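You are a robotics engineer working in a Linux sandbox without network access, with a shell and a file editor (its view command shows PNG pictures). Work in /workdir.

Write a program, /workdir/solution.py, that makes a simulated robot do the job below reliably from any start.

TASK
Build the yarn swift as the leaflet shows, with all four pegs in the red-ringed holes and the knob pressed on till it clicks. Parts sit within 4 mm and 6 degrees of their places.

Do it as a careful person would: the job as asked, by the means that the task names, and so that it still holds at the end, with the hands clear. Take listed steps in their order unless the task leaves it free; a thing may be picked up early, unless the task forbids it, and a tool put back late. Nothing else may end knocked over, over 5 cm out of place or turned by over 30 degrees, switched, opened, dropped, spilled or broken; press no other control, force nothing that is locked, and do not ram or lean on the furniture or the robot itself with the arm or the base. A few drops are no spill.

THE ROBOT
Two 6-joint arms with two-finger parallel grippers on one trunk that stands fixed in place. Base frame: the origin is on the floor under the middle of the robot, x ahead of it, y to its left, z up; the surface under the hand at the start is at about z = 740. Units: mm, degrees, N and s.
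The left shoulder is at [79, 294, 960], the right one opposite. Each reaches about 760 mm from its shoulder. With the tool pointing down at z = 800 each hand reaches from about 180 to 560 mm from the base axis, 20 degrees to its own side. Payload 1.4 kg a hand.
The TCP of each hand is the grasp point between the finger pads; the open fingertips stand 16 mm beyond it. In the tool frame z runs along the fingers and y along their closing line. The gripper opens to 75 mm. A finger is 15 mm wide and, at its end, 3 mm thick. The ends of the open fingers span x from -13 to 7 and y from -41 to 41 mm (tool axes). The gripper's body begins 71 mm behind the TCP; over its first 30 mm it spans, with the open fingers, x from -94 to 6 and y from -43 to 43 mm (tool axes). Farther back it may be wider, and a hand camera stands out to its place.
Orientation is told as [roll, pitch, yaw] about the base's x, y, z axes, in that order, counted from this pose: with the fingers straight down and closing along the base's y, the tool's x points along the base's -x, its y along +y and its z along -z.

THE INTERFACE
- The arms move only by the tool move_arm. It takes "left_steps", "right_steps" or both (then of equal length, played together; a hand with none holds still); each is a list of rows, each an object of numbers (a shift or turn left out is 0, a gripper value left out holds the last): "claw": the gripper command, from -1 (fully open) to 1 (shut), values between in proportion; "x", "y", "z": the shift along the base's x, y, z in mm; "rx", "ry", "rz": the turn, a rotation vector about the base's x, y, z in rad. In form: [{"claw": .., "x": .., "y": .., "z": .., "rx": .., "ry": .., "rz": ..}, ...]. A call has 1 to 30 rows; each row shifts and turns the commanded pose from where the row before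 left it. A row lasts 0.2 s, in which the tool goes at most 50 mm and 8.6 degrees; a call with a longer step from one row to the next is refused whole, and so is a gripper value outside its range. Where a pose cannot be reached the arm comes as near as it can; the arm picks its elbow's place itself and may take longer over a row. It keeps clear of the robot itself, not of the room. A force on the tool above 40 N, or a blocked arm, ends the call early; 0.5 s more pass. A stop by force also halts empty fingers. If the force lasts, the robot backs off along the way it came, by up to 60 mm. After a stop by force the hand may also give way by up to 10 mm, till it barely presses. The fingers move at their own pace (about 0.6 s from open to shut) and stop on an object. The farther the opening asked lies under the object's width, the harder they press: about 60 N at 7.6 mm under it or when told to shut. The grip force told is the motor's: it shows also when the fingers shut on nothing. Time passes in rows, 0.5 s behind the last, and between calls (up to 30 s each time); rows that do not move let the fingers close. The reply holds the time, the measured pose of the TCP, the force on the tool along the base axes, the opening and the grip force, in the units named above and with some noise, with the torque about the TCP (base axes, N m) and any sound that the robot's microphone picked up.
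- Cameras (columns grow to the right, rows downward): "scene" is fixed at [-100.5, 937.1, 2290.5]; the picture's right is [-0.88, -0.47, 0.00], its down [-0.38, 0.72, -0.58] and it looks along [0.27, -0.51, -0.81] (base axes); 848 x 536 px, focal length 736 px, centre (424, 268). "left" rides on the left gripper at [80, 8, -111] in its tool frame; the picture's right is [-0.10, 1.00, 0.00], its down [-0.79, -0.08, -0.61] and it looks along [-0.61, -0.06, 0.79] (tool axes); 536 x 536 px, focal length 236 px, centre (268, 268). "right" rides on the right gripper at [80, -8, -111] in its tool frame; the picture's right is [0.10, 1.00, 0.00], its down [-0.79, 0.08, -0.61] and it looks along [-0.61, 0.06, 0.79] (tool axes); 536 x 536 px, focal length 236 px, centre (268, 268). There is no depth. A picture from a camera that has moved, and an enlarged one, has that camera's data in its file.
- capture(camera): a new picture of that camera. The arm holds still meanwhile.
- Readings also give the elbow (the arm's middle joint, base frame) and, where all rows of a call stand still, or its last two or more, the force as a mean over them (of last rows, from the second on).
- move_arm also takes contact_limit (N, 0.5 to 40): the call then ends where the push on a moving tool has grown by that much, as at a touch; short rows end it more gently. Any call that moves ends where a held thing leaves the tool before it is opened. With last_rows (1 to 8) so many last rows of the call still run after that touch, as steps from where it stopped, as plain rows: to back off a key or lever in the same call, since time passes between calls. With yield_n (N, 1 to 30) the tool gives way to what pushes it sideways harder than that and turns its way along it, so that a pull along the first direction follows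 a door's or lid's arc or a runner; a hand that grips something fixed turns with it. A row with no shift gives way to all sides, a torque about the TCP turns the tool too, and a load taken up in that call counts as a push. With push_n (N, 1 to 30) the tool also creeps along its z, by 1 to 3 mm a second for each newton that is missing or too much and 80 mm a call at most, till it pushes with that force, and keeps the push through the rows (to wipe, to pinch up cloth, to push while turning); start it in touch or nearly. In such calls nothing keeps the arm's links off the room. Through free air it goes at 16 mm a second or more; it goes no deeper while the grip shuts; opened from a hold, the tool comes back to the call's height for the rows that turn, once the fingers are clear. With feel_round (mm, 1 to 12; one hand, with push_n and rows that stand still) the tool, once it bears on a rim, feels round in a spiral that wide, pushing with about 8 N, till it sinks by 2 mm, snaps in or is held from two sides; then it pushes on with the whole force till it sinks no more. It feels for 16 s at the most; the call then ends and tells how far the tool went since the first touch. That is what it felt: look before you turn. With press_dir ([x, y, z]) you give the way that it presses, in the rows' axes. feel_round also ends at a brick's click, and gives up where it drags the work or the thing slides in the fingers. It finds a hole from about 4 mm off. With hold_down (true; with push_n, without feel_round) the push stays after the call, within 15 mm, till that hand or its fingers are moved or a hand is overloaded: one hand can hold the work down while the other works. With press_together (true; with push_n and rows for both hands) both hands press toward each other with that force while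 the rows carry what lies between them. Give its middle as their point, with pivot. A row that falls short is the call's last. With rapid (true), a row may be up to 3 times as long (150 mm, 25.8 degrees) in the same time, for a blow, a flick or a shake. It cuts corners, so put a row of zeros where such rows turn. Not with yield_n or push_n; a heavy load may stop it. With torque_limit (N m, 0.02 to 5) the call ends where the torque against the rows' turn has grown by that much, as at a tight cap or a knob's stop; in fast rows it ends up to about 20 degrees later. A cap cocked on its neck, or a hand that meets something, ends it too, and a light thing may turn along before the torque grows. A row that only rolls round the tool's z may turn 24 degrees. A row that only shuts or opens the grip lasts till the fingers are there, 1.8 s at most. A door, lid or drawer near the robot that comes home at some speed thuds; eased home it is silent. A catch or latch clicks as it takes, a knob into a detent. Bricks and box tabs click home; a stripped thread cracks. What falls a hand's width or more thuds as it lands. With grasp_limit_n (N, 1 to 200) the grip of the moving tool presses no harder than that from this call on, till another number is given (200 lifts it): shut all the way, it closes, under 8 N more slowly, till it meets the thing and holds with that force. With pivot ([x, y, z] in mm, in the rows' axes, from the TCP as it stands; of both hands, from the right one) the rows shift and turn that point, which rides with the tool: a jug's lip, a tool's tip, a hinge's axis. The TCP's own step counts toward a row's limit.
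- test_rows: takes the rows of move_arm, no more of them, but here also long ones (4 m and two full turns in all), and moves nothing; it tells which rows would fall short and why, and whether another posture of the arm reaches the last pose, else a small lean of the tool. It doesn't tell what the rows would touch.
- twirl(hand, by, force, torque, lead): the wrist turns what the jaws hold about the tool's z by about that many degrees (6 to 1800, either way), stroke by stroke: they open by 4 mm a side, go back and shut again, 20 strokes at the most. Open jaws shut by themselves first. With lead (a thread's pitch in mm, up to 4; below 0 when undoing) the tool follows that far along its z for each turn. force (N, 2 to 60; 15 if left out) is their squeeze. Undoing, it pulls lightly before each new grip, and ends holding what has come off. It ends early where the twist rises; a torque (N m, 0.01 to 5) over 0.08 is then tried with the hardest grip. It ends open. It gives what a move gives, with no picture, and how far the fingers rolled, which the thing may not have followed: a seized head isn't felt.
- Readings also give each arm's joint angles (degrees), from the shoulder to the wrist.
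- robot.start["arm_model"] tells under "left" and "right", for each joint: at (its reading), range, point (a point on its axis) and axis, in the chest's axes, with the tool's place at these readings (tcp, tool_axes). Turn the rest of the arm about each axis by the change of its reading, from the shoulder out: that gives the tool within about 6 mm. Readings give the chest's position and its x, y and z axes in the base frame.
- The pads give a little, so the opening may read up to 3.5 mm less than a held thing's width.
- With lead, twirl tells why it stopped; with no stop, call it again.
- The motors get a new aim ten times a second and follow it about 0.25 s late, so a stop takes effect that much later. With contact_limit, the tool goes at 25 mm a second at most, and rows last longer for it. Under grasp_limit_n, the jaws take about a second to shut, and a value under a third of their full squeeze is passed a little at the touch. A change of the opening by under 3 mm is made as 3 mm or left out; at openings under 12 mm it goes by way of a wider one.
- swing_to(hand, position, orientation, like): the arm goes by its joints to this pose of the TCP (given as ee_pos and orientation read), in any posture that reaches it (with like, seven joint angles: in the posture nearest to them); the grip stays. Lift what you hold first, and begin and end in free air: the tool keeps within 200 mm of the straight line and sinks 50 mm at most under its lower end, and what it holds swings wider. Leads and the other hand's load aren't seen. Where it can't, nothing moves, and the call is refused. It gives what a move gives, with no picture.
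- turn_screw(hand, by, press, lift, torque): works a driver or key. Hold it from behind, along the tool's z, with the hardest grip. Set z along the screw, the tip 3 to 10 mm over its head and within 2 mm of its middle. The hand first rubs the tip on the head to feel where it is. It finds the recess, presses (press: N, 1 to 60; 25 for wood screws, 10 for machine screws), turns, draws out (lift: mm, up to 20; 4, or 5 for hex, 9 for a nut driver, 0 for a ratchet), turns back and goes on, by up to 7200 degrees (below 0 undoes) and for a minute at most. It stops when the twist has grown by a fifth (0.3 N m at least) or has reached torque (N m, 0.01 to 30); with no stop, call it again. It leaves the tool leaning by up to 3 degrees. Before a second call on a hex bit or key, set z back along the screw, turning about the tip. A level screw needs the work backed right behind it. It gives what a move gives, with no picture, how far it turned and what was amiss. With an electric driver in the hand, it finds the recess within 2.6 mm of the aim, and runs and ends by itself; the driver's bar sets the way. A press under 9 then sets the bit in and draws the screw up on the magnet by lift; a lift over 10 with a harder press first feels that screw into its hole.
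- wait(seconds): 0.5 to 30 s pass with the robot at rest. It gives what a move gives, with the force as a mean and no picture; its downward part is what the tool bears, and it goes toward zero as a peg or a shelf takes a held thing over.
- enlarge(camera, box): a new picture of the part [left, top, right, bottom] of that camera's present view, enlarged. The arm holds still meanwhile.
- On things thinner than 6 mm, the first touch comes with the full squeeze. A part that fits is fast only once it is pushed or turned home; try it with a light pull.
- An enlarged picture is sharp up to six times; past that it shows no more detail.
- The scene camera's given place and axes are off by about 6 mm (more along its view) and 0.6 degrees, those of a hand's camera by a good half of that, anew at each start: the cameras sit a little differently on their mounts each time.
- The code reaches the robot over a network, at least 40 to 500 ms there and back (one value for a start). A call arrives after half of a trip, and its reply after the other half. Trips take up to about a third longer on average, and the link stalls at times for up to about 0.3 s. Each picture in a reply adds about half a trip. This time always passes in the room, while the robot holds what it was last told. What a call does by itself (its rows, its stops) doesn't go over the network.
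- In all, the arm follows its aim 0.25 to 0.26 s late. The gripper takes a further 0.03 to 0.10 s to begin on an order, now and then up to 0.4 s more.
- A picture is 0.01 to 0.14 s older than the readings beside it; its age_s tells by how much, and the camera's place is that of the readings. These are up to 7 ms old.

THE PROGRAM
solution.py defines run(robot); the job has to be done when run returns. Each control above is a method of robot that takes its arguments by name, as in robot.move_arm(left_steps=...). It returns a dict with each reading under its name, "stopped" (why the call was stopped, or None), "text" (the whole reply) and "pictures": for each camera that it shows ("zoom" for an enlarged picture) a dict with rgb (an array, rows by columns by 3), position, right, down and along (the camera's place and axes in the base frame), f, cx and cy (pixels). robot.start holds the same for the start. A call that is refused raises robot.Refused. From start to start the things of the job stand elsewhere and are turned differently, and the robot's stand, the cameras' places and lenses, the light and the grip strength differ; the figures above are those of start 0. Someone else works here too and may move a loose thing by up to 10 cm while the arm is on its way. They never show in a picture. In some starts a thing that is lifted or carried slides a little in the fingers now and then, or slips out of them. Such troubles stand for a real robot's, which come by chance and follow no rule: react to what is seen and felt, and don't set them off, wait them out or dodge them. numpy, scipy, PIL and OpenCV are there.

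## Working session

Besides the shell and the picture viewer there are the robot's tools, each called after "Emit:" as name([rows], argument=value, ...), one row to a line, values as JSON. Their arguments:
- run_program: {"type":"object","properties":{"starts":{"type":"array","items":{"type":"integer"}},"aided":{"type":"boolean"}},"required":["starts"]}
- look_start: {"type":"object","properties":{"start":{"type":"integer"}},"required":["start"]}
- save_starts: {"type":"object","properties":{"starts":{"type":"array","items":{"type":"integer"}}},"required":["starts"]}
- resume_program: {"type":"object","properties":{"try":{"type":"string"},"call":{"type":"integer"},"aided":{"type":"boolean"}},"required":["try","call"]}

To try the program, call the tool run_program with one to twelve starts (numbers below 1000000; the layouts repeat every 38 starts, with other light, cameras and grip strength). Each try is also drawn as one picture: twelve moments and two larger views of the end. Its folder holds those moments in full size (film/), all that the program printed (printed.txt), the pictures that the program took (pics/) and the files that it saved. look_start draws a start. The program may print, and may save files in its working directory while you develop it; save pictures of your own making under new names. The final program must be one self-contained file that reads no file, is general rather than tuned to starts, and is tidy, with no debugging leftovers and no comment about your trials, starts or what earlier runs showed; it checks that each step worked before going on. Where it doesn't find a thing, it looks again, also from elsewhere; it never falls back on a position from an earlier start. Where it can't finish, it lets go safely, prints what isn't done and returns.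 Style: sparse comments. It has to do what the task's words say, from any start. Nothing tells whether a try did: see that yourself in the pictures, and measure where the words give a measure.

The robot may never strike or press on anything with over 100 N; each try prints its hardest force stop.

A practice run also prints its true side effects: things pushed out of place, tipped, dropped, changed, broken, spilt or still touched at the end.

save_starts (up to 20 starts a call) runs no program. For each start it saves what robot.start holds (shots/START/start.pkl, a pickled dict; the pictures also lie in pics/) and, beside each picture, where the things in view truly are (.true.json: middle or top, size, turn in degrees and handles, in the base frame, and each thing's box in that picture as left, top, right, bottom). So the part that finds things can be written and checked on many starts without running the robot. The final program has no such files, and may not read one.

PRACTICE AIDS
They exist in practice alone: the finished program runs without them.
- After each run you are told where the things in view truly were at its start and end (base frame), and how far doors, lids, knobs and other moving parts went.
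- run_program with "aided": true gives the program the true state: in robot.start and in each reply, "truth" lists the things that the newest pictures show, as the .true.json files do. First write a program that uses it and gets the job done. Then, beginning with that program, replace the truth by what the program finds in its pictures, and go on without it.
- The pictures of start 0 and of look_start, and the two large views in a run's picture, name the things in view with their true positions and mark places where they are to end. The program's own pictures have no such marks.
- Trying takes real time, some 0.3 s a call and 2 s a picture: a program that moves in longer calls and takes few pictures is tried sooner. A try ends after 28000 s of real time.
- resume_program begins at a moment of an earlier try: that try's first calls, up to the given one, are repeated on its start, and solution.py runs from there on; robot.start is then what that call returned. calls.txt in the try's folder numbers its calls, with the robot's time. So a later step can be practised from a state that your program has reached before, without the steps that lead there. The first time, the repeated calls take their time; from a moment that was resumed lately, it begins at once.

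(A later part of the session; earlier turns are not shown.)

```bash
cd /workdir && cat src/60_plan.py
```

```text
STEPS = ('lower foot', 'upper foot', 'spindle', 'riser', 'ring', 'lower arm', 'upper arm') + PEGS + ('knob',)
FEET, ARMS, STANDING = STEPS[:2], STEPS[5:7], PEGS + ('spindle',)
SEATS = {'lower foot': (0, 0), 'upper foot': (0, 90), 'spindle': (4, 0), 'riser': (24, 0), 'ring': (54, 0),
         'lower arm': (62, 45), 'upper arm': (62, 135), 'knob': (82, 0)}
PEG_SEAT = 5.
PLATFORM = (-100, -420, 795), (160, 420, 855)
LEAFLET = pose(rot([0, 29 * DEG, 0]), (205, 0, TABLE_Z))
FINGER_BALLS = np.array([(2, 1, 13, 3), (-4, 1, 12, 3), (2, 2, 5, 4), (-9, 2, 5, 4), (1, 3, -7, 5), (-11, 3, -7, 5),
                         (-22, 3, -8, 5), (-1, 6, -24, 8), (-17, 6, -24, 8), (-34, 6, -26, 8), (-5, 9, -43, 11),
                         (-28, 8, -43, 11), (-50, 6, -45, 10), (-6, 12, -62, 13), (-34, 12, -62, 13),
                         (-60, 10, -64, 13), (-83, 8, -68, 13)], float)
HAND_BALLS = np.array([(x, y, -88, 21) for x in (-8, -44, -78) for y in (-30, 0, 30)] +
                      [(-44, 0, -130, 36), (-44, 0, -175, 40), (-44, 0, -225, 62), (88, 0, -121, 24), (40, 0, -125, 12)], float)

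SIGHT_BALLS = np.linspace((70, 0, -96, 3), (18, 0, -22, 10), 6)


def hand_balls(opening):
    fingers = on_both_fingers(FINGER_BALLS[:, :3], opening).reshape(-1, 3)
    return np.r_[np.c_[fingers, np.tile(FINGER_BALLS[:, 3], 2)], HAND_BALLS]


def part_balls(name, M=np.eye(4)):
    length, width, height = SHAPES[name].size
    if not SHAPES[name].round:
        r = height / 2
        balls = [(x, y, r, r) for x in np.linspace(r - length / 2 - 2, length / 2 - r + 2, int(length / 16))
                 for y in (r - width / 2, width / 2 - r)]
    elif height > width:
        balls = [(0, 0, z, width / 2) for z in np.linspace(width / 2, height - width / 2, 8)]
    else:
        r = min(height / 2, 8)
        balls = [(*(e[:2] * (width / 2 - r)), z, r) for e in circle(8) for z in {r, height - r}]
    balls = np.array(balls)
    return np.c_[apply(M, balls[:, :3]), balls[:, 3]]


def top_of(name, M):
    return part_balls(name, M)[:, 2:].sum(1).max()


def prism(M, low, high, radius=0.):
    """An obstacle: a box, grown sideways by radius."""
    return M @ flat(*np.add(low, high) / 2), np.subtract(high, low) / 2, radius


def part_prism(name, M):
    length, width, height = SHAPES[name].size
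    if SHAPES[name].round:
        return prism(M, (0, 0, 0), (0, 0, height), width / 2)
    return prism(M, (-length / 2, -width / 2, 0), (length / 2, width / 2, height))


def clearance(poses, balls, prisms):
    X = apply(poses, balls[:, :3]).astype('f4')
    best = np.full(X.shape[:-2], 60.)
    reach = norm(balls[:, :3], axis=1).max() + balls[:, 3].max() + 60
    for M, half, radius in prisms:
        origin = np.maximum(np.abs((poses[..., :3, 3] - M[:3, 3]) @ M[:3, :3]) - half, 0)
        near = norm(origin, axis=-1) < reach + radius
        if near.any():
            d = np.abs((X[near] - M[:3, 3].astype('f4')) @ M[:3, :3].astype('f4')) - half.astype('f4')
            out = np.maximum(d, 0)
            side = np.hypot(out[..., 0], out[..., 1]) - radius
            distance = np.hypot(np.maximum(side, 0), out[..., 2]) + np.minimum(np.maximum(side, d[..., 2]), 0)
            best[near] = np.minimum(best[near], (distance - balls[:, 3]).min(-1))
    return best


def berth(arm, poses, opening):
    """How far the robot, going by its own readings, takes the fingers to pass its platform on their way down to the poses."""
    read, fingers = arm.chain.fk(arm.joints(poses)), hand_balls(opening)[:-len(HAND_BALLS)]
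    return np.min([clearance(shifted(read, UP * h), fingers, [prism(np.eye(4), *PLATFORM)]) for h in (0, 35, 70)], 0)


def spins(name):
    return pose(rz(np.arange(0, 360, 15 if SHAPES[name].round else 180)))


def grip_width(name):
    return 14. if name in PEGS else SHAPES[name].size[1]


def grips(name):
    """Tool poses in the part's frame, and what each costs."""
    found = []
    for lean in (0, 12, 24, 36, -12):
        T = tool_pose((0, 0, 0), 0, lean)
        if name in STANDING:
            found.append((shifted(T, UP * 65 - apply(T, (-2, 0, 5))), 0, lean))
            continue
        tip = {'ring': 1.5, 'riser': 2.5}.get(name, 3.5)
        T = shifted(T, -apply(T, (-1, 0, 10)))
        T = shifted(T, UP * (tip - apply(T, FINGER[:2])[:, 2].min()))
        for x in (0,) if SHAPES[name].round else (34, 48, 65, 85, -48, -65, -85):
            found.append((shifted(T, (x, 0, 0)), max(abs(x) - 34, 0) / 40 + 1.5 * (x < 0), lean))
    return np.array([f[0] for f in found]), np.array([f[1] + (f[2] / 25) ** 2 + (f[2] < 0) * .5 for f in found])


def fallen_grips(name):
    """The same for a rod that lies. Leaning far towards its lower end, the hand can stand it up."""
    found, M = [], on_its_side(np.eye(4), 0, SHAPES[name].size[0])
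    for (yaw, lean), x in itertools.product(((180, 45), (180, 36), (180, 18), (180, 0), (0, 18), (0, 0)), (60, 42, 24)):
        T = tool_pose((0, 0, 0), yaw, lean)
        found.append((inv(M) @ shifted(T, (x, 0, .5) - apply(T, FINGER[0])), (lean / 25) ** 2 + (60 - x) / 15))
    return [np.array(column) for column in zip(*found)]


def rolled(name, angle):
    """A bar tipped on one long edge, as the fingers tip it when they close on it aslant."""
    return nudged(np.eye(4), np.r_[0, 0, 0, angle * DEG, 0, 0], np.array([0, -np.sign(angle) * grip_width(name) / 2, 0]))


def askew(direction, M):
    """0 for a direction along or across a part at M, 1 for a diagonal one."""
    return np.abs(np.sin(2 * (np.arctan2(direction[..., 1], direction[..., 0]) - yaw_of(M) * DEG)))


class Plan:
    """pick: the tool's pose for taking the part; roll: by how much the part tips then."""

    def __init__(self, cost, arm=None, pick=None, roll=0):
        self.cost, self.arm, self.pick, self.roll = cost, arm, pick, roll


class Planner:
    """Knows where things are and chooses grips, places and routes among them."""

    def __init__(self, rig):
        self.rig, self.things, self.done = rig, {}, []

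    def fixed(self):
        base = inv(self.rig.cal.board())
        shoulders = [prism(base @ flat(*arm.chain.point[0, :2]), (0, 0, 850), (0, 0, 1020), 60) for arm in self.rig.arms.values()]
        return [prism(base, *PLATFORM), prism(LEAFLET, (0, -330, 0), (200, 330, 310))] + shoulders

    def holder(self, name):
        return next((arm for arm in self.rig.arms.values() if arm.holds == name), None)

    def prisms(self, things, *without):
        return self.fixed() + [part_prism(n, M) for n, M in things.items() if n not in without]

    def pose_costs(self, arm, name, grip, M, things, placing, margin=3.):
        """What it costs to hold the part at M by each grip, for each of its like turns."""
        poses = M @ spins(name)[:, None] @ grip
        opening = grip_width(name) + (10 if placing else 14)
        q, spare, _ = arm.leeway(poses)
        _, left, slack = arm.leeway(shifted(poses, UP * (35 if placing else 22)))
        spare = np.minimum(spare, np.minimum(left + 2, slack + 3))
        tips = apply(poses, on_both_fingers(FINGER[:2], opening).reshape(-1, 3))
        lowest = (tips[..., 2] - ground(tips)).min(-1)
        body = (apply(poses, HAND_BALLS[:, :3])[..., 2] - HAND_BALLS[:, 3]).min(-1)
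        ok = (spare > margin) & (lowest > margin - 4.5) & (body > 12)
        cost = np.full(ok.shape, np.inf)
        if ok.any():
            T, prisms = poses[ok], self.prisms(things, name)
            room = np.min([clearance(shifted(T, UP * h), hand_balls(opening), prisms) + h / 15 for h in (0, 15, 40, 80)], 0)
            sight = apply(T, [(-80., 0, 100)])[:, 0, :2]
            cost[ok] = np.where(room > margin - 1, (np.maximum(12 - room, 0) / 5) ** 2 + (np.maximum(14 - spare[ok], 0) / 7) ** 2 +
                                (q[ok][:, 5] / 1.6) ** 2 / 2 + np.maximum(np.abs(sight) - BOARD_HALF + 50, 0).sum(1) / 80, np.inf)
            cost[ok] += (np.maximum(19 - berth(arm, T, opening), 0) / 3) ** 2 + 2 * np.maximum(1 - lowest[ok], 0)
            for S in arm.shunned:
                cost[ok] += 4 * np.exp(-((gap(T, S) / [40, 40, 200, .2, .2, .2]) ** 2).sum(1))
            if not placing:
                cost[ok] += np.clip(-np.minimum(*[clearance(shifted(T, UP * h), SIGHT_BALLS, prisms) for h in (0, 20)]), 0, 12)
            else:
                cost[ok] += (np.maximum(46 - (q[ok][:, 2] - arm.chain.straight) / DEG, 0) / 6) ** 2
            if placing and name == 'upper foot':
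                cost[ok] += 7 * askew(apply(T, arm.chain.wrist[None])[:, 0] - arm.shoulder(), M)
        return poses, cost

    def bearing(self, name, things):
        """The parts of the swift that this one is stuck on or in."""
        return [n for n in self.done if things[name][2, 3] > 3 and
                clearance(things[name][None], part_balls(name), [part_prism(n, things[n])])[0] < 0]

    def plan(self, name, target=None, things=None, margin=3.):
        """The best way to take the part so that it can be put at target, or None."""
        things = self.things if things is None else things
        arm = self.holder(name)
        if arm and things[name] is self.things[name]:
            cost = 0 if target is None else self.pose_costs(arm, name, inv(arm.grip)[None], target, things, True, -2)[1].min()
            return Plan(cost, arm) if np.isfinite(cost) else None
        grip, own = fallen_grips(name) if fallen(things[name]) else grips(name)
        above = np.array([shifted(things[name], UP * h) for h in (25, 50, 75)])
        over = [part_prism(n, things[n]) for n in things if n not in [name, 'block'] + self.bearing(name, things)]
        if clearance(above, part_balls(name), over).min() < 3:
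            return None
        best, onward = None, {}
        for roll in (0,) if SHAPES[name].round else (0, 9, -9, 17, -17):
            extra = abs(roll) / 3
            for arm in self.rig.arms.values() if best is None or best.cost > extra + 5 else ():
                poses, pick = self.pose_costs(arm, name, grip, things[name] @ rolled(name, roll), things, False, margin)
                cost = own + pick.min(0) + extra
                if target is not None and np.isfinite(cost).any():
                    if arm not in onward:
                        onward[arm] = self.pose_costs(arm, name, grip, target, things, True, margin)[1].min(0)
                    cost += onward[arm]
                k = cost.argmin()
                if cost[k] < (best.cost if best else np.inf):
                    best = Plan(cost[k], arm, poses[pick[:, k].argmin(), k], roll)
        return best

    def relay(self, peg, target, holes, things):
        """The index of the hole in which one hand can best leave the peg for the other to take it on to target, or None."""
        legs = [(self.plan(peg, M, things), self.plan(peg, target, dict(things, **{peg: M}))) for M in holes]
        return min(((a.cost + b.cost, k) for k, (a, b) in enumerate(legs) if a and b), default=(0, None))[1]

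    def layout(self, site):
        """Every part's pose in the finished swift; the pegs go from the far holes to the near ones."""
        seats = {name: site @ flat(0, 0, z, turn) for name, (z, turn) in SEATS.items()}
        holes = [seats[arm] @ flat(s * RED_HOLE, 0, PEG_SEAT) for arm in ARMS for s in (1, -1)]
        holes.sort(key=lambda M: -norm(M[:2, 3] - self.things['block'][:2, 3] + [400, 0]))
        return dict(seats, **dict(zip(PEGS, holes)))

    def in_the_way(self, site, things):
        """The loose parts that lie where the swift goes, or that it would shut in."""
        seats, found = self.layout(site), []
        loose = [n for n in STEPS[1:] if n not in self.done and not self.holder(n)]
        for name in (n for n in loose if things[n][2, 3] < 11 and (n not in STANDING or fallen(things[n]))):
            earlier = {n: seats[n] for n in STEPS[:STEPS.index(name)]}
            feet = [part_prism(n, seats[n]) for n in FEET if n in earlier]
            if clearance(things[name][None], part_balls(name), feet)[0] < 9:
                found.append(name)
            elif not self.plan(name, seats[name], dict(things, **earlier)) and self.plan(name, None, things):
                found.append(name)
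        return found

    def site_cost(self, site):
        seats, things = self.layout(site), dict(self.things)
        moved = self.in_the_way(site, things)
        cost = sum(8. if name in ARMS else 4. for name in moved)
        for name in moved:
            del things[name]
        for name in STEPS:
            if name in things and not (name == 'lower foot' and site is things[name]):
                plan = self.plan(name, seats[name], things)
                if plan:
                    cost += plan.cost + 3 * (name == 'lower foot')
                else:
                    cost += 12 if name == PEGS[0] and self.relay(name, seats[name], [seats[n] for n in PEGS[1:]], things) is not None else 60
            things[name] = seats[name]
        return cost

    def choose_site(self):
        """A place for the lower foot that both hands reach and that few parts have to make way for, and the moves to it."""
        base, here = inv(self.rig.cal.board()), self.things['lower foot']
        sites = [here] + [flat(*apply(base, (x, y, 746))[:2], 0, turn) for x in range(370, 461, 15)
                          for y in range(-120, 101, 20) for turn in range(0, 180, 5)]
        poses = np.array(sites)
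        where = (self.rig.cal.board() @ poses)[:, :2, 3]
        left, right = [norm(where - arm.chain.point[0, :2], axis=1) for arm in self.rig.arms.values()]
        cost = np.maximum(left - 460, 0) / 12 + np.maximum(right - 430, 0) / 12 + np.maximum(400 - where[:, 0], 0) / 15
        cost += np.maximum(np.abs(poses[:, 0, 3]) - 70, 0) / 8 + 2. * (np.arange(len(poses)) > 0)
        cost += 4 * askew(poses[:, :3, 3] - self.rig.arms['left'].shoulder(), poses)
        feet = np.r_[part_balls(FEET[0]), part_balls(FEET[1], flat(0, 0, 0, 90))]
        arms = np.concatenate([part_balls(n, flat(0, 0, *SEATS[n])) for n in ARMS])
        for name, M in self.things.items():
            if name in STEPS[1:2] + STEPS[3:7] + ('knob', 'block'):
                room = clearance(poses, part_balls(FEET[0]) if name == FEET[1] else feet, [part_prism(name, M)])
                cost += (room < 10) * (100 if name == 'block' else 8 if name in ARMS else 4) + np.clip(25 - room, 0, 15) / 15
        room = clearance(poses, arms, self.fixed() + [part_prism(n, self.things[n]) for n in PEGS])
        cost += np.maximum(45 - room, 0) / 10 + 100 * (room < 12)
        tried, costs = [], []
        for k in np.argsort(cost):
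            if all(norm(gap(poses[k], poses[j]) * [1, 1, 0, 0, 0, 100]) > 30 for j in tried):
                tried.append(k)
                costs.append(self.site_cost(sites[k]) + cost[k] / 2)
                while len(tried) >= 20 and min(costs) < 25 + len(tried):
                    best = np.argmin(costs)
                    try:
                        return sites[tried[best]], self.clearing(sites[tried[best]])
                    except Failed:
                        costs[best] = np.inf
            if len(tried) > 90:
                break
        raise Failed('no room for the swift')

    def clearing(self, site):
        """The moves that free the site and bring the lower foot there."""
        things, moves = dict(self.things), []
        for name in self.in_the_way(site, things):
            things[name] = self.free_spot(name, site, things)
            moves.append((name, things[name]))
        if not self.done and site is not things[FEET[0]]:
            if not self.plan(FEET[0], site, things):
                raise Failed('no hand can move the lower foot')
            moves.append((FEET[0], site))
        return moves

    def free_spot(self, name, site, things, for_good=False):
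        """A place on the board from which the part can go on the swift when its turn comes."""
        seats, here = self.layout(site), things[name]
        later = dict(things, **{n: seats[n] for n in STEPS[:STEPS.index(name)]})
        size = SHAPES[name].size
        turns = np.arange(0, 360, 30) if fallen(here) else [0] if SHAPES[name].round else yaw_of(here) + np.arange(-90, 90, 15)
        spots = np.array([flat(x, y, 0, turn) for x in range(-150, 151, 20) for y in range(-440, 441, 20) for turn in turns])
        if fallen(here):
            spots = on_its_side(spots, size[2], size[0])
        room = np.minimum(*[clearance(spots, part_balls(name), self.prisms(t, name)) for t in (things, later)])
        cost = norm(gap(spots, here) * [1, 1, 0, 0, 0, 150], axis=1) / 100 + np.maximum(40 - room, 0) / 6
        cost += np.maximum(330 - norm(spots[:, :2, 3] - site[:2, 3], axis=1), 0) / 40
        cost += np.maximum(np.abs(spots[:, 0, 3]) - 110, 0) / 20
        tried, best = [], (np.inf, None)
        for k in (k for k in np.argsort(cost) if room[k] > 14):
            if all(norm(gap(spots[k], spots[j]) * [1, 1, 0, 0, 0, 150]) > 35 for j in tried):
                tried.append(k)
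                onward = Plan(0) if for_good else self.plan(name, seats[name], dict(later, **{name: spots[k]}))
                there = onward and self.plan(name, spots[k], things)
                if there and cost[k] + onward.cost + there.cost < best[0]:
                    best = cost[k] + onward.cost + there.cost, spots[k]
            if len(tried) >= (12 if best[1] is not None else 60):
                break
        if best[1] is None:
            raise Failed(f'no free place for the {name}')
        return best[1]

    def swung(self, turn):
        """Where things would be with the swift's arms swung by turn."""
        change, axis = np.r_[0, 0, 0, UP * turn * DEG], self.things['spindle'][:3, 3]
        return dict(self.things, **{n: nudged(self.things[n], change, axis) for n in self.done if n in ARMS + PEGS})

    def uncovering(self, name):
        """By how much to swing the swift's arms so that a hand can take the part and fit it."""
        costs = {}
        for turn in (0, 20, -20, 35, -35, 48, -48):
            things = self.swung(turn)
            plan = self.plan(name, levelled(things[ARMS[0]], SEATS[name][0]) @ flat(0, 0, 0, 90), things)
            costs[turn] = plan.cost + 8 * (turn != 0) + abs(turn) / 15 if plan else np.inf
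            if costs[turn] < 9:
                break
        return min(costs, key=costs.get)

    def plan_swing(self, turn):
        """The arm, the swift's arm and the grip on it for swinging the arms by turn."""
        best = (np.inf, None)
        grips = np.array([shifted(tool_pose((x, 0, 16), 0, lean), UP * abs(lean) / 12) for lean in (0, 12, 24, -12)
                          for x in (-205, -110, -85, 85, 110, 205)])
        for arm in (a for a in self.rig.arms.values() if not a.holds):
            for name in (n for n in ARMS if n in self.done):
                cost = sum(self.pose_costs(arm, name, grips, things[name], things, False)[1]
                           for things in (self.things, self.swung(turn))) + 200 / np.abs(grips[:, 0, 3])
                i, k = np.unravel_index(cost.argmin(), cost.shape)
                if cost[i, k] < best[0]:
                    best = cost[i, k], (arm, name, spins(name)[i] @ grips[k])
        if best[1] is None:
            raise Failed('no hand can swing the arms')
        return best[1]

    def route(self, arm, goal, opening=None):
        """Joint paths up, over and down to the tool pose goal that keep clear of everything."""
        balls, start, goal = hand_balls(max(arm.opening, opening or 0)), arm.tool(), arm.tool(arm.eased(goal[None], 2)[0])
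        if arm.holds:
            balls = np.r_[balls, part_balls(arm.holds, arm.grip)]
        other = next(a for a in self.rig.arms.values() if a is not arm)
        prisms = self.prisms(self.things, arm.holds) + [prism(other.tool(), (-100, -60, -290), (110, 60, 16)),
                                                        prism(flat(0, 0), (-900, -900, -50), (900, 900, 0))]
        low = [(apply(T, balls[:, :3])[:, 2] - balls[:, 3]).min() for T in (start, goal)]
        random, best = self.rig.random, (np.inf, None)
        for detours in (0, 6, 40):
            for level in (0, 35, 55, 85, 115, 145, 175, 205):
                up, down = [arm.line(T, shifted(T, UP * max(level - z, 0)), 8) for T, z in zip((start, goal), low)]
                rooms = [clearance(arm.tool(qs), balls, prisms) for qs in (up, down)]
                if any(room[1:].min() < min(1, room[0] - 1) for room in rooms):
                    continue
                for _ in range(max(detours, 1)):
                    a, b = up[-1], down[-1]
                    via = a + (b - a) * .5
                    if detours:
                        middle = arm.tool(a + (b - a) * random.uniform())
                        via = arm.eased(nudged(middle, random.normal(size=6) * [60, 60, 30, 0, 0, .4])[None], 8)[0]
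                    over = np.concatenate([np.linspace(p, q, int(np.abs(q - p).max() / (2.5 * DEG)) + 2)
                                           for p, q in ((a, via), (via, b))])
                    tools = arm.tool(over)
                    room = clearance(tools, balls, prisms).min()
                    cost = norm(np.diff(tools[:, :3, 3], axis=0), axis=1).sum() + 12 * (len(up) + len(down)) + level / 4
                    cost += 40 * max(24 - room, 0)
                    if room > 7 and cost < best[0]:
                        best = cost, (up, over, down[::-1]), room
            if best[1] is not None and best[2] > 16:
                break
        if best[1] is None:
            raise Failed(f'no clear way for the {arm.hand} arm')
        return best[1]
```

```bash
cd /workdir && cat src/70_hands.py
```

```text
IN_BLOCK = dict(zip(STANDING, ((-100, 0, 7), (-50, 0, 7), (50, 0, 7), (100, 0, 7), (0, 0, 5))))
UPRIGHT = np.array([2, 2, .1, 1, 1, 1])
# x, y to the hand's own side, yaw and lean of the tool, high over the table
PARKED = (250, 500, 35, 0)
SURVEYS = (((330, 430, 15, 0), (470, 410, -10, 12), (440, 120, -20, 12), (330, 130, -45, 0)),
           ((330, 560, 45, 0), (540, 300, 10, 15), (400, 260, -60, 0), (300, 30, -25, -10)))
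GOOD, FAIR, FAINT = .66, .48, .4
EMPTY = 3.5


class Lost(Failed):
    def __init__(self, name):
        super().__init__(f'the {name} is not where it was')


def in_frame(spread, M):
    """The information matrix of spreads that are given along the axes of M."""
    R = np.kron(np.eye(2), M[:3, :3])
    return R @ np.diag((np.array(spread) * ([1] * 3 + [DEG] * 3)) ** -2.) @ R.T


def framing(name, M):
    """The point and the span for an enlarged picture of the part."""
    size = SHAPES[name].size
    return (apply(M, UP * size[2] * .4), 170) if SHAPES[name].round else (None, None)


def around(name, M):
    """Poses to start a search from, the nearest first."""
    shifts = np.r_[np.zeros((1, 3)), circle(6) * 6, circle(12) * 12]
    return [shifted(M, d) @ flat(0, 0, 0, turn) for d in shifts for turn in ((0,) if SHAPES[name].round else (0, 4, -4))]


class Hands(Planner):
    """Looks at parts, takes them, carries them and lets them go."""

    def solids(self, *without):
        return [placed(s, M) for n, M in self.things.items() if n not in without for s in SHAPES[n].solids]

    def high_pose(self, arm, x, y, yaw, lean):
        return inv(self.rig.cal.board()) @ tool_pose((x, arm.side * y, 968 + 25 * (ARMS[1] in self.done)), arm.side * yaw, lean)

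    def look_around(self, places):
        """Pictures from above by each empty hand."""
        views = []
        for arm in self.rig.arms.values():
            self.park(arm)
        for arm in (a for a in self.rig.arms.values() if not a.holds):
            own, first = [], not self.rig.cal.views[arm.hand]
            for place in places:
                self.fly(arm, self.high_pose(arm, *place))
                own.append(arm.look())
                dbg('survey', own[-1], located=own[-1].info is not None)
            located = [view for view in own if view.info is not None]
            if first:
                arm.find_fingers(own)
                self.find_board(arm, located)
            self.park(arm)
            views += located
        return views

    def find_board(self, arm, views):
        """The grid repeats, so the board's outline has to tell which of its squares the views show."""
        if not views:
            raise Failed('cannot find the board')
        middle = Survey(views).board_middle()
        dbg('middle', None, middle=middle)
        self.rig.cal.recentre(arm.hand, middle)
        arm.fix = np.zeros(6)
        for view in views:
            view.C = shifted(view.C, -middle)
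            view.screens = arm.screens(view.C)

    def fly(self, arm, goal):
        if self.things:
            self.travel(arm, goal)
        else:
            arm.move(goal, speed=200)

    def travel(self, arm, goal, opening=None):
        up, over, down = self.route(arm, goal, opening)
        if norm(gap(arm.tool(up[-1]), arm.tool())[:3]) > 12:
            arm.follow(up[1:], 130)
        arm.follow(np.r_[over, down], 190, opening)

    def park(self, arm):
        goal = self.high_pose(arm, *PARKED)
        if norm(gap(goal, arm.tool())[:3]) > 40:
            self.fly(arm, goal)

    def make_way(self, arm):
        for other in self.rig.arms.values():
            if other is not arm:
                self.park(other)

    def measure(self, name, views, spread, start=None, reach=2.5):
        start = self.things[name] if start is None else start
        return fit(SHAPES[name], start, spread, views, self.solids(name), reach)

    def search(self, name, views, spread, starts):
        """The fit from the first start, or, if that is poor, the best one in the newest view from any start."""
        best = self.measure(name, views, spread, starts[0], 3)
        for start in starts:
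            if best.support > GOOD or best.count < 12:
                break
            found = self.measure(name, views[-1:], spread, start, 4)
            if found.support > best.support + .04 and found.count > 20:
                best = found
        return best

    def expected(self, name):
        """Where a loose part should be, and how free it is there."""
        M = self.things[name]
        floor, upright = ground(M[:3, 3]), name in STANDING and not fallen(M)
        if name in STANDING:
            floor = SHAPES[name].size[0] / 2 + floor if fallen(M) else IN_BLOCK[name][2] if M[2, 3] > 2.5 else floor
        if abs(wrap(tilt_of(M), 90)) > 1.5 + 2 * upright or abs(M[2, 3] - floor) > 2.5:
            return M, FREE
        return levelled(M, floor), UPRIGHT if upright else LEVEL

    def update_loose(self, name, views):
        M, spread = self.expected(name)
        found = self.search(name, views, spread, around(name, M))
        if found.support < GOOD and name not in STANDING:
            found = aslant(SHAPES[name], found, views, self.solids(name))
        dbg('loose ' + name, views[-1], found, moved=gap(found.M, M) * [1, 1, 1, 57, 57, 57])
        if found.support < (FAINT if fallen(M) else FAIR) or found.count < 25:
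            raise Lost(name)
        self.things[name] = found.M

    def examine(self, name):
        """A close look from above at a rod that has fallen, to tell its ends apart."""
        M = self.things[name]
        point = apply(M, UP * SHAPES[name].size[2] / 2)
        arm = min((a for a in self.rig.arms.values() if not a.holds), key=lambda a: norm(a.shoulder() - point))
        x, y, _ = apply(self.rig.cal.board(), point)
        self.make_way(arm)
        self.travel(arm, self.high_pose(arm, np.clip(x + 30, 320, 450), y * arm.side, 0, 0))
        view = arm.look(point, 170)
        found = lying_fit(SHAPES[name], flat(*point, heading(M)), [view], self.solids(name))
        dbg('examine ' + name, view, found, moved=gap(found.M, M) * [1, 1, 1, 57, 57, 57],
            other=self.measure(name, [view], LEVEL, found.M @ pose(rot([np.pi, 0, 0]), UP * SHAPES[name].size[2])).support)
        if found.support > FAINT:
            self.things[name] = found.M

    def update_held(self, arm, view):
        """Measures how the part sits in the fingers, in which it may have slid or turned."""
        name, T = arm.holds, view.C @ inv(arm.eye)
        M = self.things[name] = T @ arm.grip
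        found = self.measure(name, [view], in_frame([.7, .2, .2, .3, 1, .3], T), reach=1.5)
        best, count = found.support + .035, found.count
        drops = (0, 5, 11, -5) + (17, 23, 29) * (name in STANDING)
        for drop, turn in itertools.product(drops, (0, -6, 6, -13, 13, -22, 22)):
            start = nudged(M, np.r_[-UP * drop, T[:3, 1] * turn * DEG], apply(T, UP * 10))
            slid = self.measure(name, [view], in_frame([3, .3, 3, .4, 4, .4], T), start, 3.)
            moved = gap(slid.M, M)
            score = slid.support - .008 * norm(moved[3:]) / DEG - .012 * max(moved[2], 0)
            if score > best and slid.count > .6 * count:
                best, found = score, slid
            if found.support > GOOD:
                break
        dbg('held ' + name, view, found, moved=gap(inv(T) @ found.M, arm.grip) * [1, 1, 1, 57, 57, 57])
        self.things[name], arm.grip = found.M, inv(T) @ found.M

    def sight(self, arm):
        if arm.opening < EMPTY:
            raise Failed(f'the {arm.holds} has slipped out')
        view = arm.look(*framing(arm.holds, shifted(arm.held(), -UP * 20)))
        self.update_held(arm, view)
        return view

    def take(self, name, target):
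        plan = self.plan(name, target) or self.plan(name, target, margin=0)
        if plan is None:
            raise Failed(f'no hand can take the {name}')
        arm, grip, tilt = plan.arm, inv(self.things[name]) @ plan.pick, tilt_of(self.things[name])
        dbg('take ' + name, None, hand=arm.hand, cost=plan.cost, roll=plan.roll)
        self.make_way(arm)
        above = top_of(name, self.things[name]) - plan.pick[2, 3] + 20
        self.travel(arm, shifted(plan.pick, UP * (above + 16)), grip_width(name) + 14 + 4 * (name in PEGS) + abs(plan.roll) / 3)
        arm.rest()
        views = [arm.look(*framing(name, self.things[name]))]
        self.update_loose(name, views)
        if abs(tilt_of(self.things[name]) - tilt) > 6:
            raise Lost(name)
        goal = self.things[name] @ grip
        dbg('over', None, err=gap(arm.tool(), goal) * [1, 1, 1, 57, 57, 57])
        arm.move(shifted(goal, UP * (above + 3)), speed=55)
        arm.settle(shifted(goal, UP * (above + 3)), 3.5, 2)
        arm.move(goal, speed=55)
        allowed = [2.5, 1.8, 4] if name in STANDING and not fallen(goal @ inv(grip)) else [2.5, 4, 2] if SHAPES[name].round else [6, 4, 2.5]
        for attempt in range(4):
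            views.append(arm.look(*framing(name, self.things[name])))
            self.update_loose(name, views[-2:])
            goal = self.things[name] @ grip
            miss = gap(inv(goal) @ arm.tool(), np.eye(4))
            dbg('at grip', None, miss=miss * [1, 1, 1, 57, 57, 57])
            if (np.abs(miss) < np.array(allowed + [.035, .035, .05]) * (1 + attempt / 3)).all():
                break
            arm.settle(goal, 1.3, 2)
        else:
            raise Failed(f'the hand does not get round the {name}')
        arm.claw(0)
        dbg('shut', None, opening=arm.opening)
        if not -4.5 < arm.opening - grip_width(name) < 3:
            raise Failed(f'the fingers missed the {name}')
        view = arm.look(*framing(name, self.things[name]))
        closing = arm.tool()[:3, 1]
        centred = shifted(self.things[name] @ rolled(name, plan.roll), closing * (closing @ gap(arm.tool(), goal)[:3]))
        found = self.measure(name, [view], [2, 2, .15 + abs(plan.roll) / 6, 1, 1, 2], centred, 3)
        dbg('gripped', view, found, moved=gap(found.M, self.things[name]) * [1, 1, 1, 57, 57, 57], grip=(inv(arm.tool()) @ found.M)[:3, 3])
        arm.holds, arm.grip, pinch = name, inv(arm.tool()) @ found.M, arm.opening
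        arm.move(shifted(arm.tool(), UP * 28), speed=45, free=False)
        if arm.opening < pinch - 2.5:
            arm.holds = None
            raise Lost(name)
        return arm

    def holding(self, name, target):
        """The arm that holds the part so that it can go to target. Whatever else is held is put aside first."""
        for arm in self.rig.arms.values():
            if arm.holds and (arm.holds != name or not self.plan(name, target)):
                self.put_aside(arm)
        return self.holder(name) or self.take(name, target)

    def put_aside(self, arm, for_good=False):
        self.set_down(arm, self.free_spot(arm.holds, levelled(self.things[FEET[0]], 0), self.things, for_good))

    def facing(self, arm, target):
        """The like turn of target at which the hand holds the part best."""
        name = arm.holds
        cost = self.pose_costs(arm, name, inv(arm.grip)[None], target, self.things, True, -2)[1]
        if not np.isfinite(cost.min()):
            raise Failed(f'the hand cannot bring the {name} to its place')
        return spins(name)[cost[:, 0].argmin()]

    def carry(self, arm, M):
        self.make_way(arm)
        self.travel(arm, M @ inv(arm.grip))
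        arm.rest()
        return self.sight(arm)

    def bring(self, arm, M, speed=40, free=True):
        arm.move(M @ inv(arm.grip), speed=speed, free=free)

    def let_go(self, arm):
        name, self.things[arm.holds], arm.holds = arm.holds, arm.held(), None
        arm.relax()
        arm.claw(grip_width(name) + 11 + 4 * (name in PEGS))
        arm.move(shifted(arm.tool(), UP * (top_of(name, self.things[name]) + 32 - arm.tool()[2, 3])), speed=60)

    def set_down(self, arm, spot):
        name, goal = arm.holds, spot @ self.facing(arm, spot)
        self.carry(arm, shifted(goal, UP * 22))
        for extra in (1.5, 5):
            self.bring(arm, shifted(goal, -UP * extra), free=False)
            dbg('lowered', None, miss=gap(arm.held(), goal) * [1, 1, 1, 57, 57, 57])
            if arm.held()[2, 3] < goal[2, 3] + 2:
                break
        self.let_go(arm)
        self.things[name] = levelled(self.things[name], goal[2, 3])
        self.update_loose(name, [arm.look(*framing(name, self.things[name]))])

    def shift(self, name, spot):
        self.set_down(self.holding(name, spot), spot)
```

```bash
cd /workdir && cat src/80_fit.py
```

```text
THREADED = ('riser', 'ring') + ARMS
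SHOULDER, STUB_TOP = 78., 89.
ARM_PLAY = np.array([1, 1, .3, 1.5, 1.5, 2])
ARM_DIP = 10.  # an arm gives way by so much at a red hole before the swift begins to tip
KNOB_RESTS = 3.


class Aim:
    """How a held part is to pass its rims when the shoulder alone lets it down, which is the arm's most exact motion."""

    def __init__(self, arm, goal, rim):
        self.goal, self.R, self.round = goal, goal[:3, :3], SHAPES[arm.holds].round
        J = arm.lever(goal[:3, 3])[:, 1]
        self.axis, self.pivot = J[3:], goal[:3, 3] + np.cross(J[3:], J[:3])
        self.top = self.last = goal[2, 3] + rim
        self.points, self.heights = np.zeros((2, 3)), [self.top] * 2
        if arm.holds == 'upper foot':
            # The notches meet one way at full height and the other way at half height. The foot is tilted so that
            # the walls which the shoulder's arc moves towards the lower foot enter first and guide the rest.
            drift = -J[:3] @ self.R[:, :2] / J[2]
            second = np.abs(drift).argmax()
            self.last -= rim / 2
            self.points[1 - second, second] = (19, -19)[second] * np.sign(drift[second])
            self.points[second, 2] = rim / 2 * second
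            self.heights = self.top - rim / 2 * np.array([1 - second, 0])
            dip = np.clip(drift / .15, -1, 1) * np.where(np.arange(2) == second, 3.8, 2.5) * DEG
            # The guiding wall turns the lower foot as it pushes it, which a twist allows for.
            self.second, self.twist = second, .3 * np.clip(drift / .06, -1, 1).prod()
            self.R = rz(self.twist * (1 + 10 * np.abs(drift).min())) @ self.R @ rot([-dip[1], -dip[0], 0])

    def turned_to(self, M, z):
        for _ in range(3):
            angle = (z - M[2, 3]) / np.cross(self.axis, M[:3, 3] - self.pivot)[2]
            M = nudged(M, np.r_[0, 0, 0, self.axis * angle], self.pivot)
        return M

    def error(self, M):
        """The shift and turn that a part at M lacks."""
        shift = 0
        for axis, point, z in zip(self.goal[:3, :2].T, self.points, self.heights):
            at_rim = self.turned_to(M @ flat(*point), z)[:3, 3]
            shift = shift + axis * (axis @ (self.goal[:3, 3] - at_rim))
        return np.r_[shift[:2], 0 if self.round else wrap(yaw_of(self.R) - yaw_of(self.turned_to(M, self.last)), 180) * DEG]

    def lesson(self, M):
        """What the aim of a foot that has stopped at M lacked for that rim: along x and y of its place, and in yaw."""
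        shift = self.error(M)[:2] @ self.goal[:2, :2]
        if M[2, 3] > self.last + 7:
            return np.r_[shift * (np.arange(2) != self.second), 0]
        return np.r_[shift * (np.arange(2) == self.second), self.twist - wrap(yaw_of(M) - yaw_of(self.goal), 180)]

    def hover(self):
        M = pose(self.R, (*self.goal[:2, 3], self.last))
        return self.turned_to(shifted(M, self.error(M) * [1, 1, 0]), self.top + 5.5)


class Fitter(Hands):
    """Puts parts on the swift."""

    def update_stand(self, views):
        """Measures the feet, and moves along what is built on them."""
        name = FEET[FEET[1] in self.done]
        before = levelled(self.things[name], 0)
        found = self.search(name, views, LEVEL, around(name, before))
        dbg('stand', views[-1], found, moved=gap(found.M, before) * [1, 1, 1, 57, 57, 57])
        if found.support >= FAIR and found.count >= 40:
            self.move_along(self.done, levelled(found.M, 0) @ inv(before))
        elif found.count >= 100 or ARMS[0] not in self.done:
            raise Lost(name)

    def move_along(self, names, change):
        for name in names:
            self.things[name] = change @ self.things[name]

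    def update_spindle(self, views):
        """Measures the spindle, which may lean in its hole."""
        upright = self.seat('spindle')[0]
        leans = np.r_[np.zeros((1, 3)), circle(6) * .9, circle(12) * 1.8] * DEG
        starts = [self.things['spindle']] + [nudged(upright, np.r_[0, 0, 0, lean], apply(upright, UP * 10)) for lean in leans]
        found = best_fit(self.measure('spindle', views, [.3, .3, .1, .4, .4, 1], M, 1.5) for M in starts)
        dbg('spindle', views[-1], found, top=apply(inv(upright) @ found.M, UP * 89))
        if found.support > FAIR and found.count > 25:
            self.things['spindle'] = found.M

    def update_arms(self, name, views, swing=14):
        """Measures an arm, which may have swung round the spindle or dipped, and moves along what it bears."""
        before = self.things[name]
        level = flat(*apply(self.things['spindle'], UP * 67)[:2], SEATS[name][0], yaw_of(before))
        turns = sorted(np.arange(-swing, swing + 1, 1.75), key=abs)
        starts = [level @ pose(rot([0, dip * DEG, turn * DEG])) for turn in turns for dip in (0, -2.5, 2.5)]
        found = self.search(name, views, ARM_PLAY, [pose(before[:3, :3], level[:3, 3])] + starts)
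        dbg('arms ' + name, views[-1], found, moved=gap(found.M, before) * [1, 1, 1, 57, 57, 57], z=found.M[2, 3], tilt=tilt_of(found.M))
        if found.support < FAIR + .05:
            raise Lost(name)
        self.move_along([n for n in self.done if n in ARMS + PEGS], found.M @ inv(before))

    def hole(self, name, side):
        return pose(rz(yaw_of(self.things[name])), apply(self.things[name], (side * RED_HOLE, 0, PEG_SEAT)))

    def seat(self, name):
        """Where the part belongs, by the parts that bear it, and how far above that it meets the first tight rim."""
        t = self.things
        if name == 'upper foot':
            return levelled(t['lower foot'], 0) @ flat(0, 0, 0, 90), 24.
        if name == 'spindle':
            return levelled(t['upper foot'], SEATS[name][0]), 24 - SEATS[name][0]
        if name in PEGS:
            return self.hole(*self.holes[name]), 18 - PEG_SEAT
        z, turn = SEATS[name]
        if name == 'upper arm':
            return levelled(t['lower arm'], z) @ flat(0, 0, 0, 90), 18.
        x, y, rim = apply(t['spindle'], UP * (STUB_TOP if name == 'knob' else SHOULDER))
        return flat(x, y, z, yaw_of(t['lower foot']) + turn), rim - z

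    def update_support(self, name, views, afresh=False):
        if name in PEGS:
            self.update_arms(self.holes[name][0], views)
            return
        self.update_stand(views)
        if afresh and 'spindle' in self.done:
            self.update_spindle(views)
        if name == 'upper arm':
            self.update_arms('lower arm', views)

    def hover(self, arm, aim):
        """Brings the part to a little above the rim, near its place; tells whether it was there already."""
        for attempt in range(5):
            M, goal = arm.held(), aim.hover()
            miss = norm(aim.error(M)[:2])
            tilt = norm(gap(aim.turned_to(M, goal[2, 3]), goal)[3:5]) / DEG
            dbg('hover', None, error=aim.error(M) * [1, 1, 57], height=M[2, 3] - aim.top, tilt=tilt)
            if 2.5 < M[2, 3] - aim.top < 9.5 and miss < 4 and tilt < 1.4:
                break
            if M[2, 3] < aim.top + 1 and attempt:
                goal = aim.turned_to(goal, goal[2, 3] + 2 * attempt)
            change = arm.joints(goal @ inv(arm.grip)) - arm.q
            arm.slide(change, np.abs(change) * np.maximum(norm(arm.lever(M[:3, 3])[:3], axis=0), 170) > 1.3)
        return attempt == 0

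    def trim(self, arm, aim, within):
        """Works the wrist's joints till the part is aimed."""
        free = 2 if aim.round else 3
        for _ in range(7):
            M = arm.held()
            error, J = aim.error(M), arm.lever(M[:3, 3])
            A = np.r_[J[:2] - np.outer(J[:2, 1], J[2]) / J[2, 1], J[5:]][:, 3:]
            change = np.zeros(6)
            change[3:3 + free] = np.linalg.solve(A[:free, :free], error[:free])
            effect = np.abs(change[3:] * np.r_[norm(A[:2, :2], axis=0), 50])
            dbg('trim', None, error=error * [1, 1, 57], height=M[2, 3] - aim.top, change=change[3:] / DEG, trail=arm.trail[3:] / DEG)
            if (effect < within).all() or not 1.5 < M[2, 3] - aim.top < 12:
                return
            arm.nudge(change, np.r_[0, 0, 0, effect > .8 * within])

    def align(self, arm, spin, offset):
        name, views = arm.holds, []
        within = np.array({'upper foot': [.45, .22, .2], 'upper arm': [.4, .3, .4]}.get(name, [.6] * 3 if name in STANDING else [.4] * 3))
        for k in range(6):
            views = views[-1:] + [self.sight(arm)]
            self.update_support(name, views)
            goal, rim = self.seat(name)
            aim = Aim(arm, goal @ spin @ flat(*offset[:2], 0, offset[2]), rim)
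            if self.hover(arm, aim):
                error = aim.error(arm.held())
                outward = unit(np.cross(UP, aim.axis))[:2]
                parts = np.abs([error[:2] @ outward, error[:2] @ aim.axis[:2], 50 * error[2]])
                if (parts < within * (1.4 + .15 * k)).all():
                    dbg('aligned', None, parts=parts)
                    break
            self.trim(arm, aim, within)
        return aim

    def sink(self, arm, z, then=None):
        """Moves the part to height z by the shoulder alone, then straight on to a place if one is given."""
        M = arm.held()
        change = np.eye(6)[1] * (z - M[2, 3]) / arm.lever(M[:3, 3])[2, 1]
        aims = [arm.q + change * s + arm.lead(np.sign(change)) for s in (0, .35, .7, 1, 1, 1)]
        if then is not None:
            onward = arm.joints(shifted(arm.tool(), then - M[:3, 3])) - arm.q - change
            way = np.clip(onward / (.25 * DEG), -1, 1)
            aims += [arm.q + change + onward * s + arm.lead(way) for s in (.3, .65, 1, 1)]
        arm.send(aims)

    def offset_from_seat(self, arm, spin):
        name = arm.holds
        self.update_support(name, [self.sight(arm)])
        goal, rim = self.seat(name)
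        miss = gap(arm.held(), goal @ spin)
        dbg('DEPTH ' + name, None, rim=rim, miss=miss * [1, 1, 1, 57, 57, 57], own=miss[:3] @ (goal @ spin)[:3, :2])
        return goal @ spin, miss[:3]

    def rub(self, arm, goal, miss, count):
        """Slides a part that rests on a rim round the spindle towards its place, its free side dipped so that it catches."""
        way, dipped = unit(-miss * [1, 1, 0]), -1
        if arm.holds == 'upper arm' and miss[2] < 10.4:
            along = goal[:3, :2].T @ way
            axis = int(abs(along[1]) > abs(along[0])) ^ (count == 3)
            way, dipped = goal[:3, axis] * np.sign(along[axis]), (-1, 1)[axis]
        R, point = rot(np.cross(UP, way) * dipped * 2.5 * DEG) @ goal[:3, :3], arm.held()[:3, 3]
        dbg('rub', None, way=way[:2], count=count)
        arm.rub(pose(R, point - UP * (6 + count)) @ inv(arm.grip), point, way, norm(miss[:2]) + 1.5, 1 + .6 * count)

    def lower(self, arm, spin, aim):
        """Works the aimed part down to its seat; tells whether it got there."""
        name, rim = arm.holds, aim.top - aim.goal[2, 3]
        rests = KNOB_RESTS * (name == 'knob')
        if aim.last < aim.top:
            self.sink(arm, aim.top - 5.5)
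            if self.offset_from_seat(arm, spin)[1][2] > rim - 2:
                return False
            self.sink(arm, aim.last - 7.5)
        else:
            self.sink(arm, aim.top - 3, np.r_[aim.goal[:2, 3], aim.top - 7])
        goal, miss = self.offset_from_seat(arm, spin)
        before, stalls = aim.last - goal[2, 3] + .5, 0
        while miss[2] > rests + 2 + (name in PEGS):
            entered = miss[2] < rim - 1.5
            stalled = miss[2] > before - 2
            stalls += stalled
            if name in PEGS and goal[2, 3] < SEATS[ARMS[0]][0] + PEG_SEAT - ARM_DIP:
                return False
            if stalled and (name in THREADED[:3] or name == 'upper arm' and entered) and stalls < 7:
                self.rub(arm, goal, miss, stalls - 1)
            elif not stalled or entered and stalls < 4 and name != 'upper foot':
                depth = miss[2] - rests + 2 - (name in PEGS) + 2.5 * stalls * stalled if entered else miss[2] - rim + 7
                self.bring(arm, shifted(goal, UP * (miss[2] - depth)), free=False)
            else:
                return False
            before = miss[2]
            goal, miss = self.offset_from_seat(arm, spin)
        return True

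    def press(self, arm, spin):
        """Presses the knob harder and harder till it clicks."""
        for force in (10, 14, 18, 22, 26, 30):
            M = arm.held()
            q = arm.joints(pose(self.seat('knob')[0][:3, :3] @ spin[:3, :3], M[:3, 3] - UP * 3) @ inv(arm.grip))
            last = q + arm.lead(np.clip((q - arm.q) / (.25 * DEG), -1, 1)) + arm.strain(M[:3, 3], -UP * force)
            reply = arm.send([arm.aim + (last - arm.aim) * s for s in (.2, .4, .6, .8, 1, 1, 1)])
            self.clicked = any('heard' in line and ('snap' in line or 'click' in line) for line in reply['text'].splitlines())
            dbg('press', None, f=force, clicked=self.clicked, force=reply[arm.hand + '_contact_force'], z=arm.held()[2, 3])
            if self.clicked or norm(arm.held()[:2, 3] - M[:2, 3]) > 8:
                break
        arm.relax()
        return self.clicked

    def approach(self, arm, spin):
        """Looks at the part and its place from well above, and threads it over the spindle's stub if it goes there."""
        name = arm.holds
        self.update_support(name, [self.sight(arm)], True)
        goal, rim = self.seat(name)
        if name in THREADED[:3]:
            over = shifted(goal @ spin, UP * (rim + STUB_TOP - SHOULDER + 6))
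            self.bring(arm, over, 55)
            self.sight(arm)
            arm.settle(over @ inv(arm.grip), 1.3, 3)
        self.bring(arm, Aim(arm, goal @ spin, rim).hover())

    def fit_in(self, name):
        arm = self.holding(name, self.seat(name)[0])
        goal, rim = self.seat(name)
        spin, room = self.facing(arm, goal), 22 if name in PEGS + FEET else 50
        self.make_way(arm)
        self.travel(arm, shifted(goal @ spin, UP * (rim + room)) @ inv(arm.grip))
        offset = np.zeros(3)
        for attempt in range(12):
            dbg('TRIAL ' + name, None)
            arm.rest()
            self.approach(arm, spin)
            scatter = .3 * max(attempt - 1, 0) if name in STANDING + ('knob',) else .35 * (attempt > 2)
            aim = self.align(arm, spin, offset + rz(attempt * 135.)[:, 0] * scatter)
            if self.lower(arm, spin, aim) and (name != 'knob' or self.press(arm, spin)):
                break
            if name == 'upper foot':
                lacked = Aim(arm, self.seat(name)[0] @ spin, rim).lesson(arm.held())
                offset = np.clip(offset + np.clip(lacked, -1, 1) * [.45, .45, .7], -1, 1)
                dbg('lesson', None, lacked=lacked, offset=offset)
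                self.sink(arm, aim.top + 12)
            else:
                goal = self.seat(name)[0] @ spin
                self.bring(arm, shifted(goal, UP * (aim.top + .6 * room - goal[2, 3])), 45, free=False)
        else:
            raise Failed(f'the {name} does not go in')
        self.let_go(arm)
        self.things[name] = self.seat(name)[0] @ spin
        views = [arm.look(*framing(name, self.things[name]))]
        self.update_support(name, views)
        if not self.at_seat(name, views):
            raise Failed(f'the {name} is not seated')
        self.done.append(name)
        if name in THREADED[:3]:
            self.update_spindle([arm.look(apply(self.things['spindle'], UP * SHOULDER), 150)])

    def at_seat(self, name, views):
        """Measures a part that should be in its place, and tells whether it is."""
        seat = self.seat(name)[0]
        seat = seat @ flat(0, 0, 0, np.round((yaw_of(self.things[name]) - yaw_of(seat)) / 180) * 180)
        turns = (0, -2, 2, -4, 4, -6, 6) if name in ARMS else (0,)
        starts = [seat @ flat(0, 0, up, turn) for up in (0, 4, 9) for turn in turns]
        found = self.search(name, views, [1, 1, 1.2, 1.5, 1.5, 2], starts)
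        miss = gap(found.M, seat)
        dbg('built ' + name, views[-1], found, miss=miss * [1, 1, 1, 57, 57, 57])
        if found.support < FAIR:
            return False
        self.things[name] = found.M
        return norm(miss[:2]) < 3.5 and miss[2] < 3 and tilt_of(found.M) < 6
```

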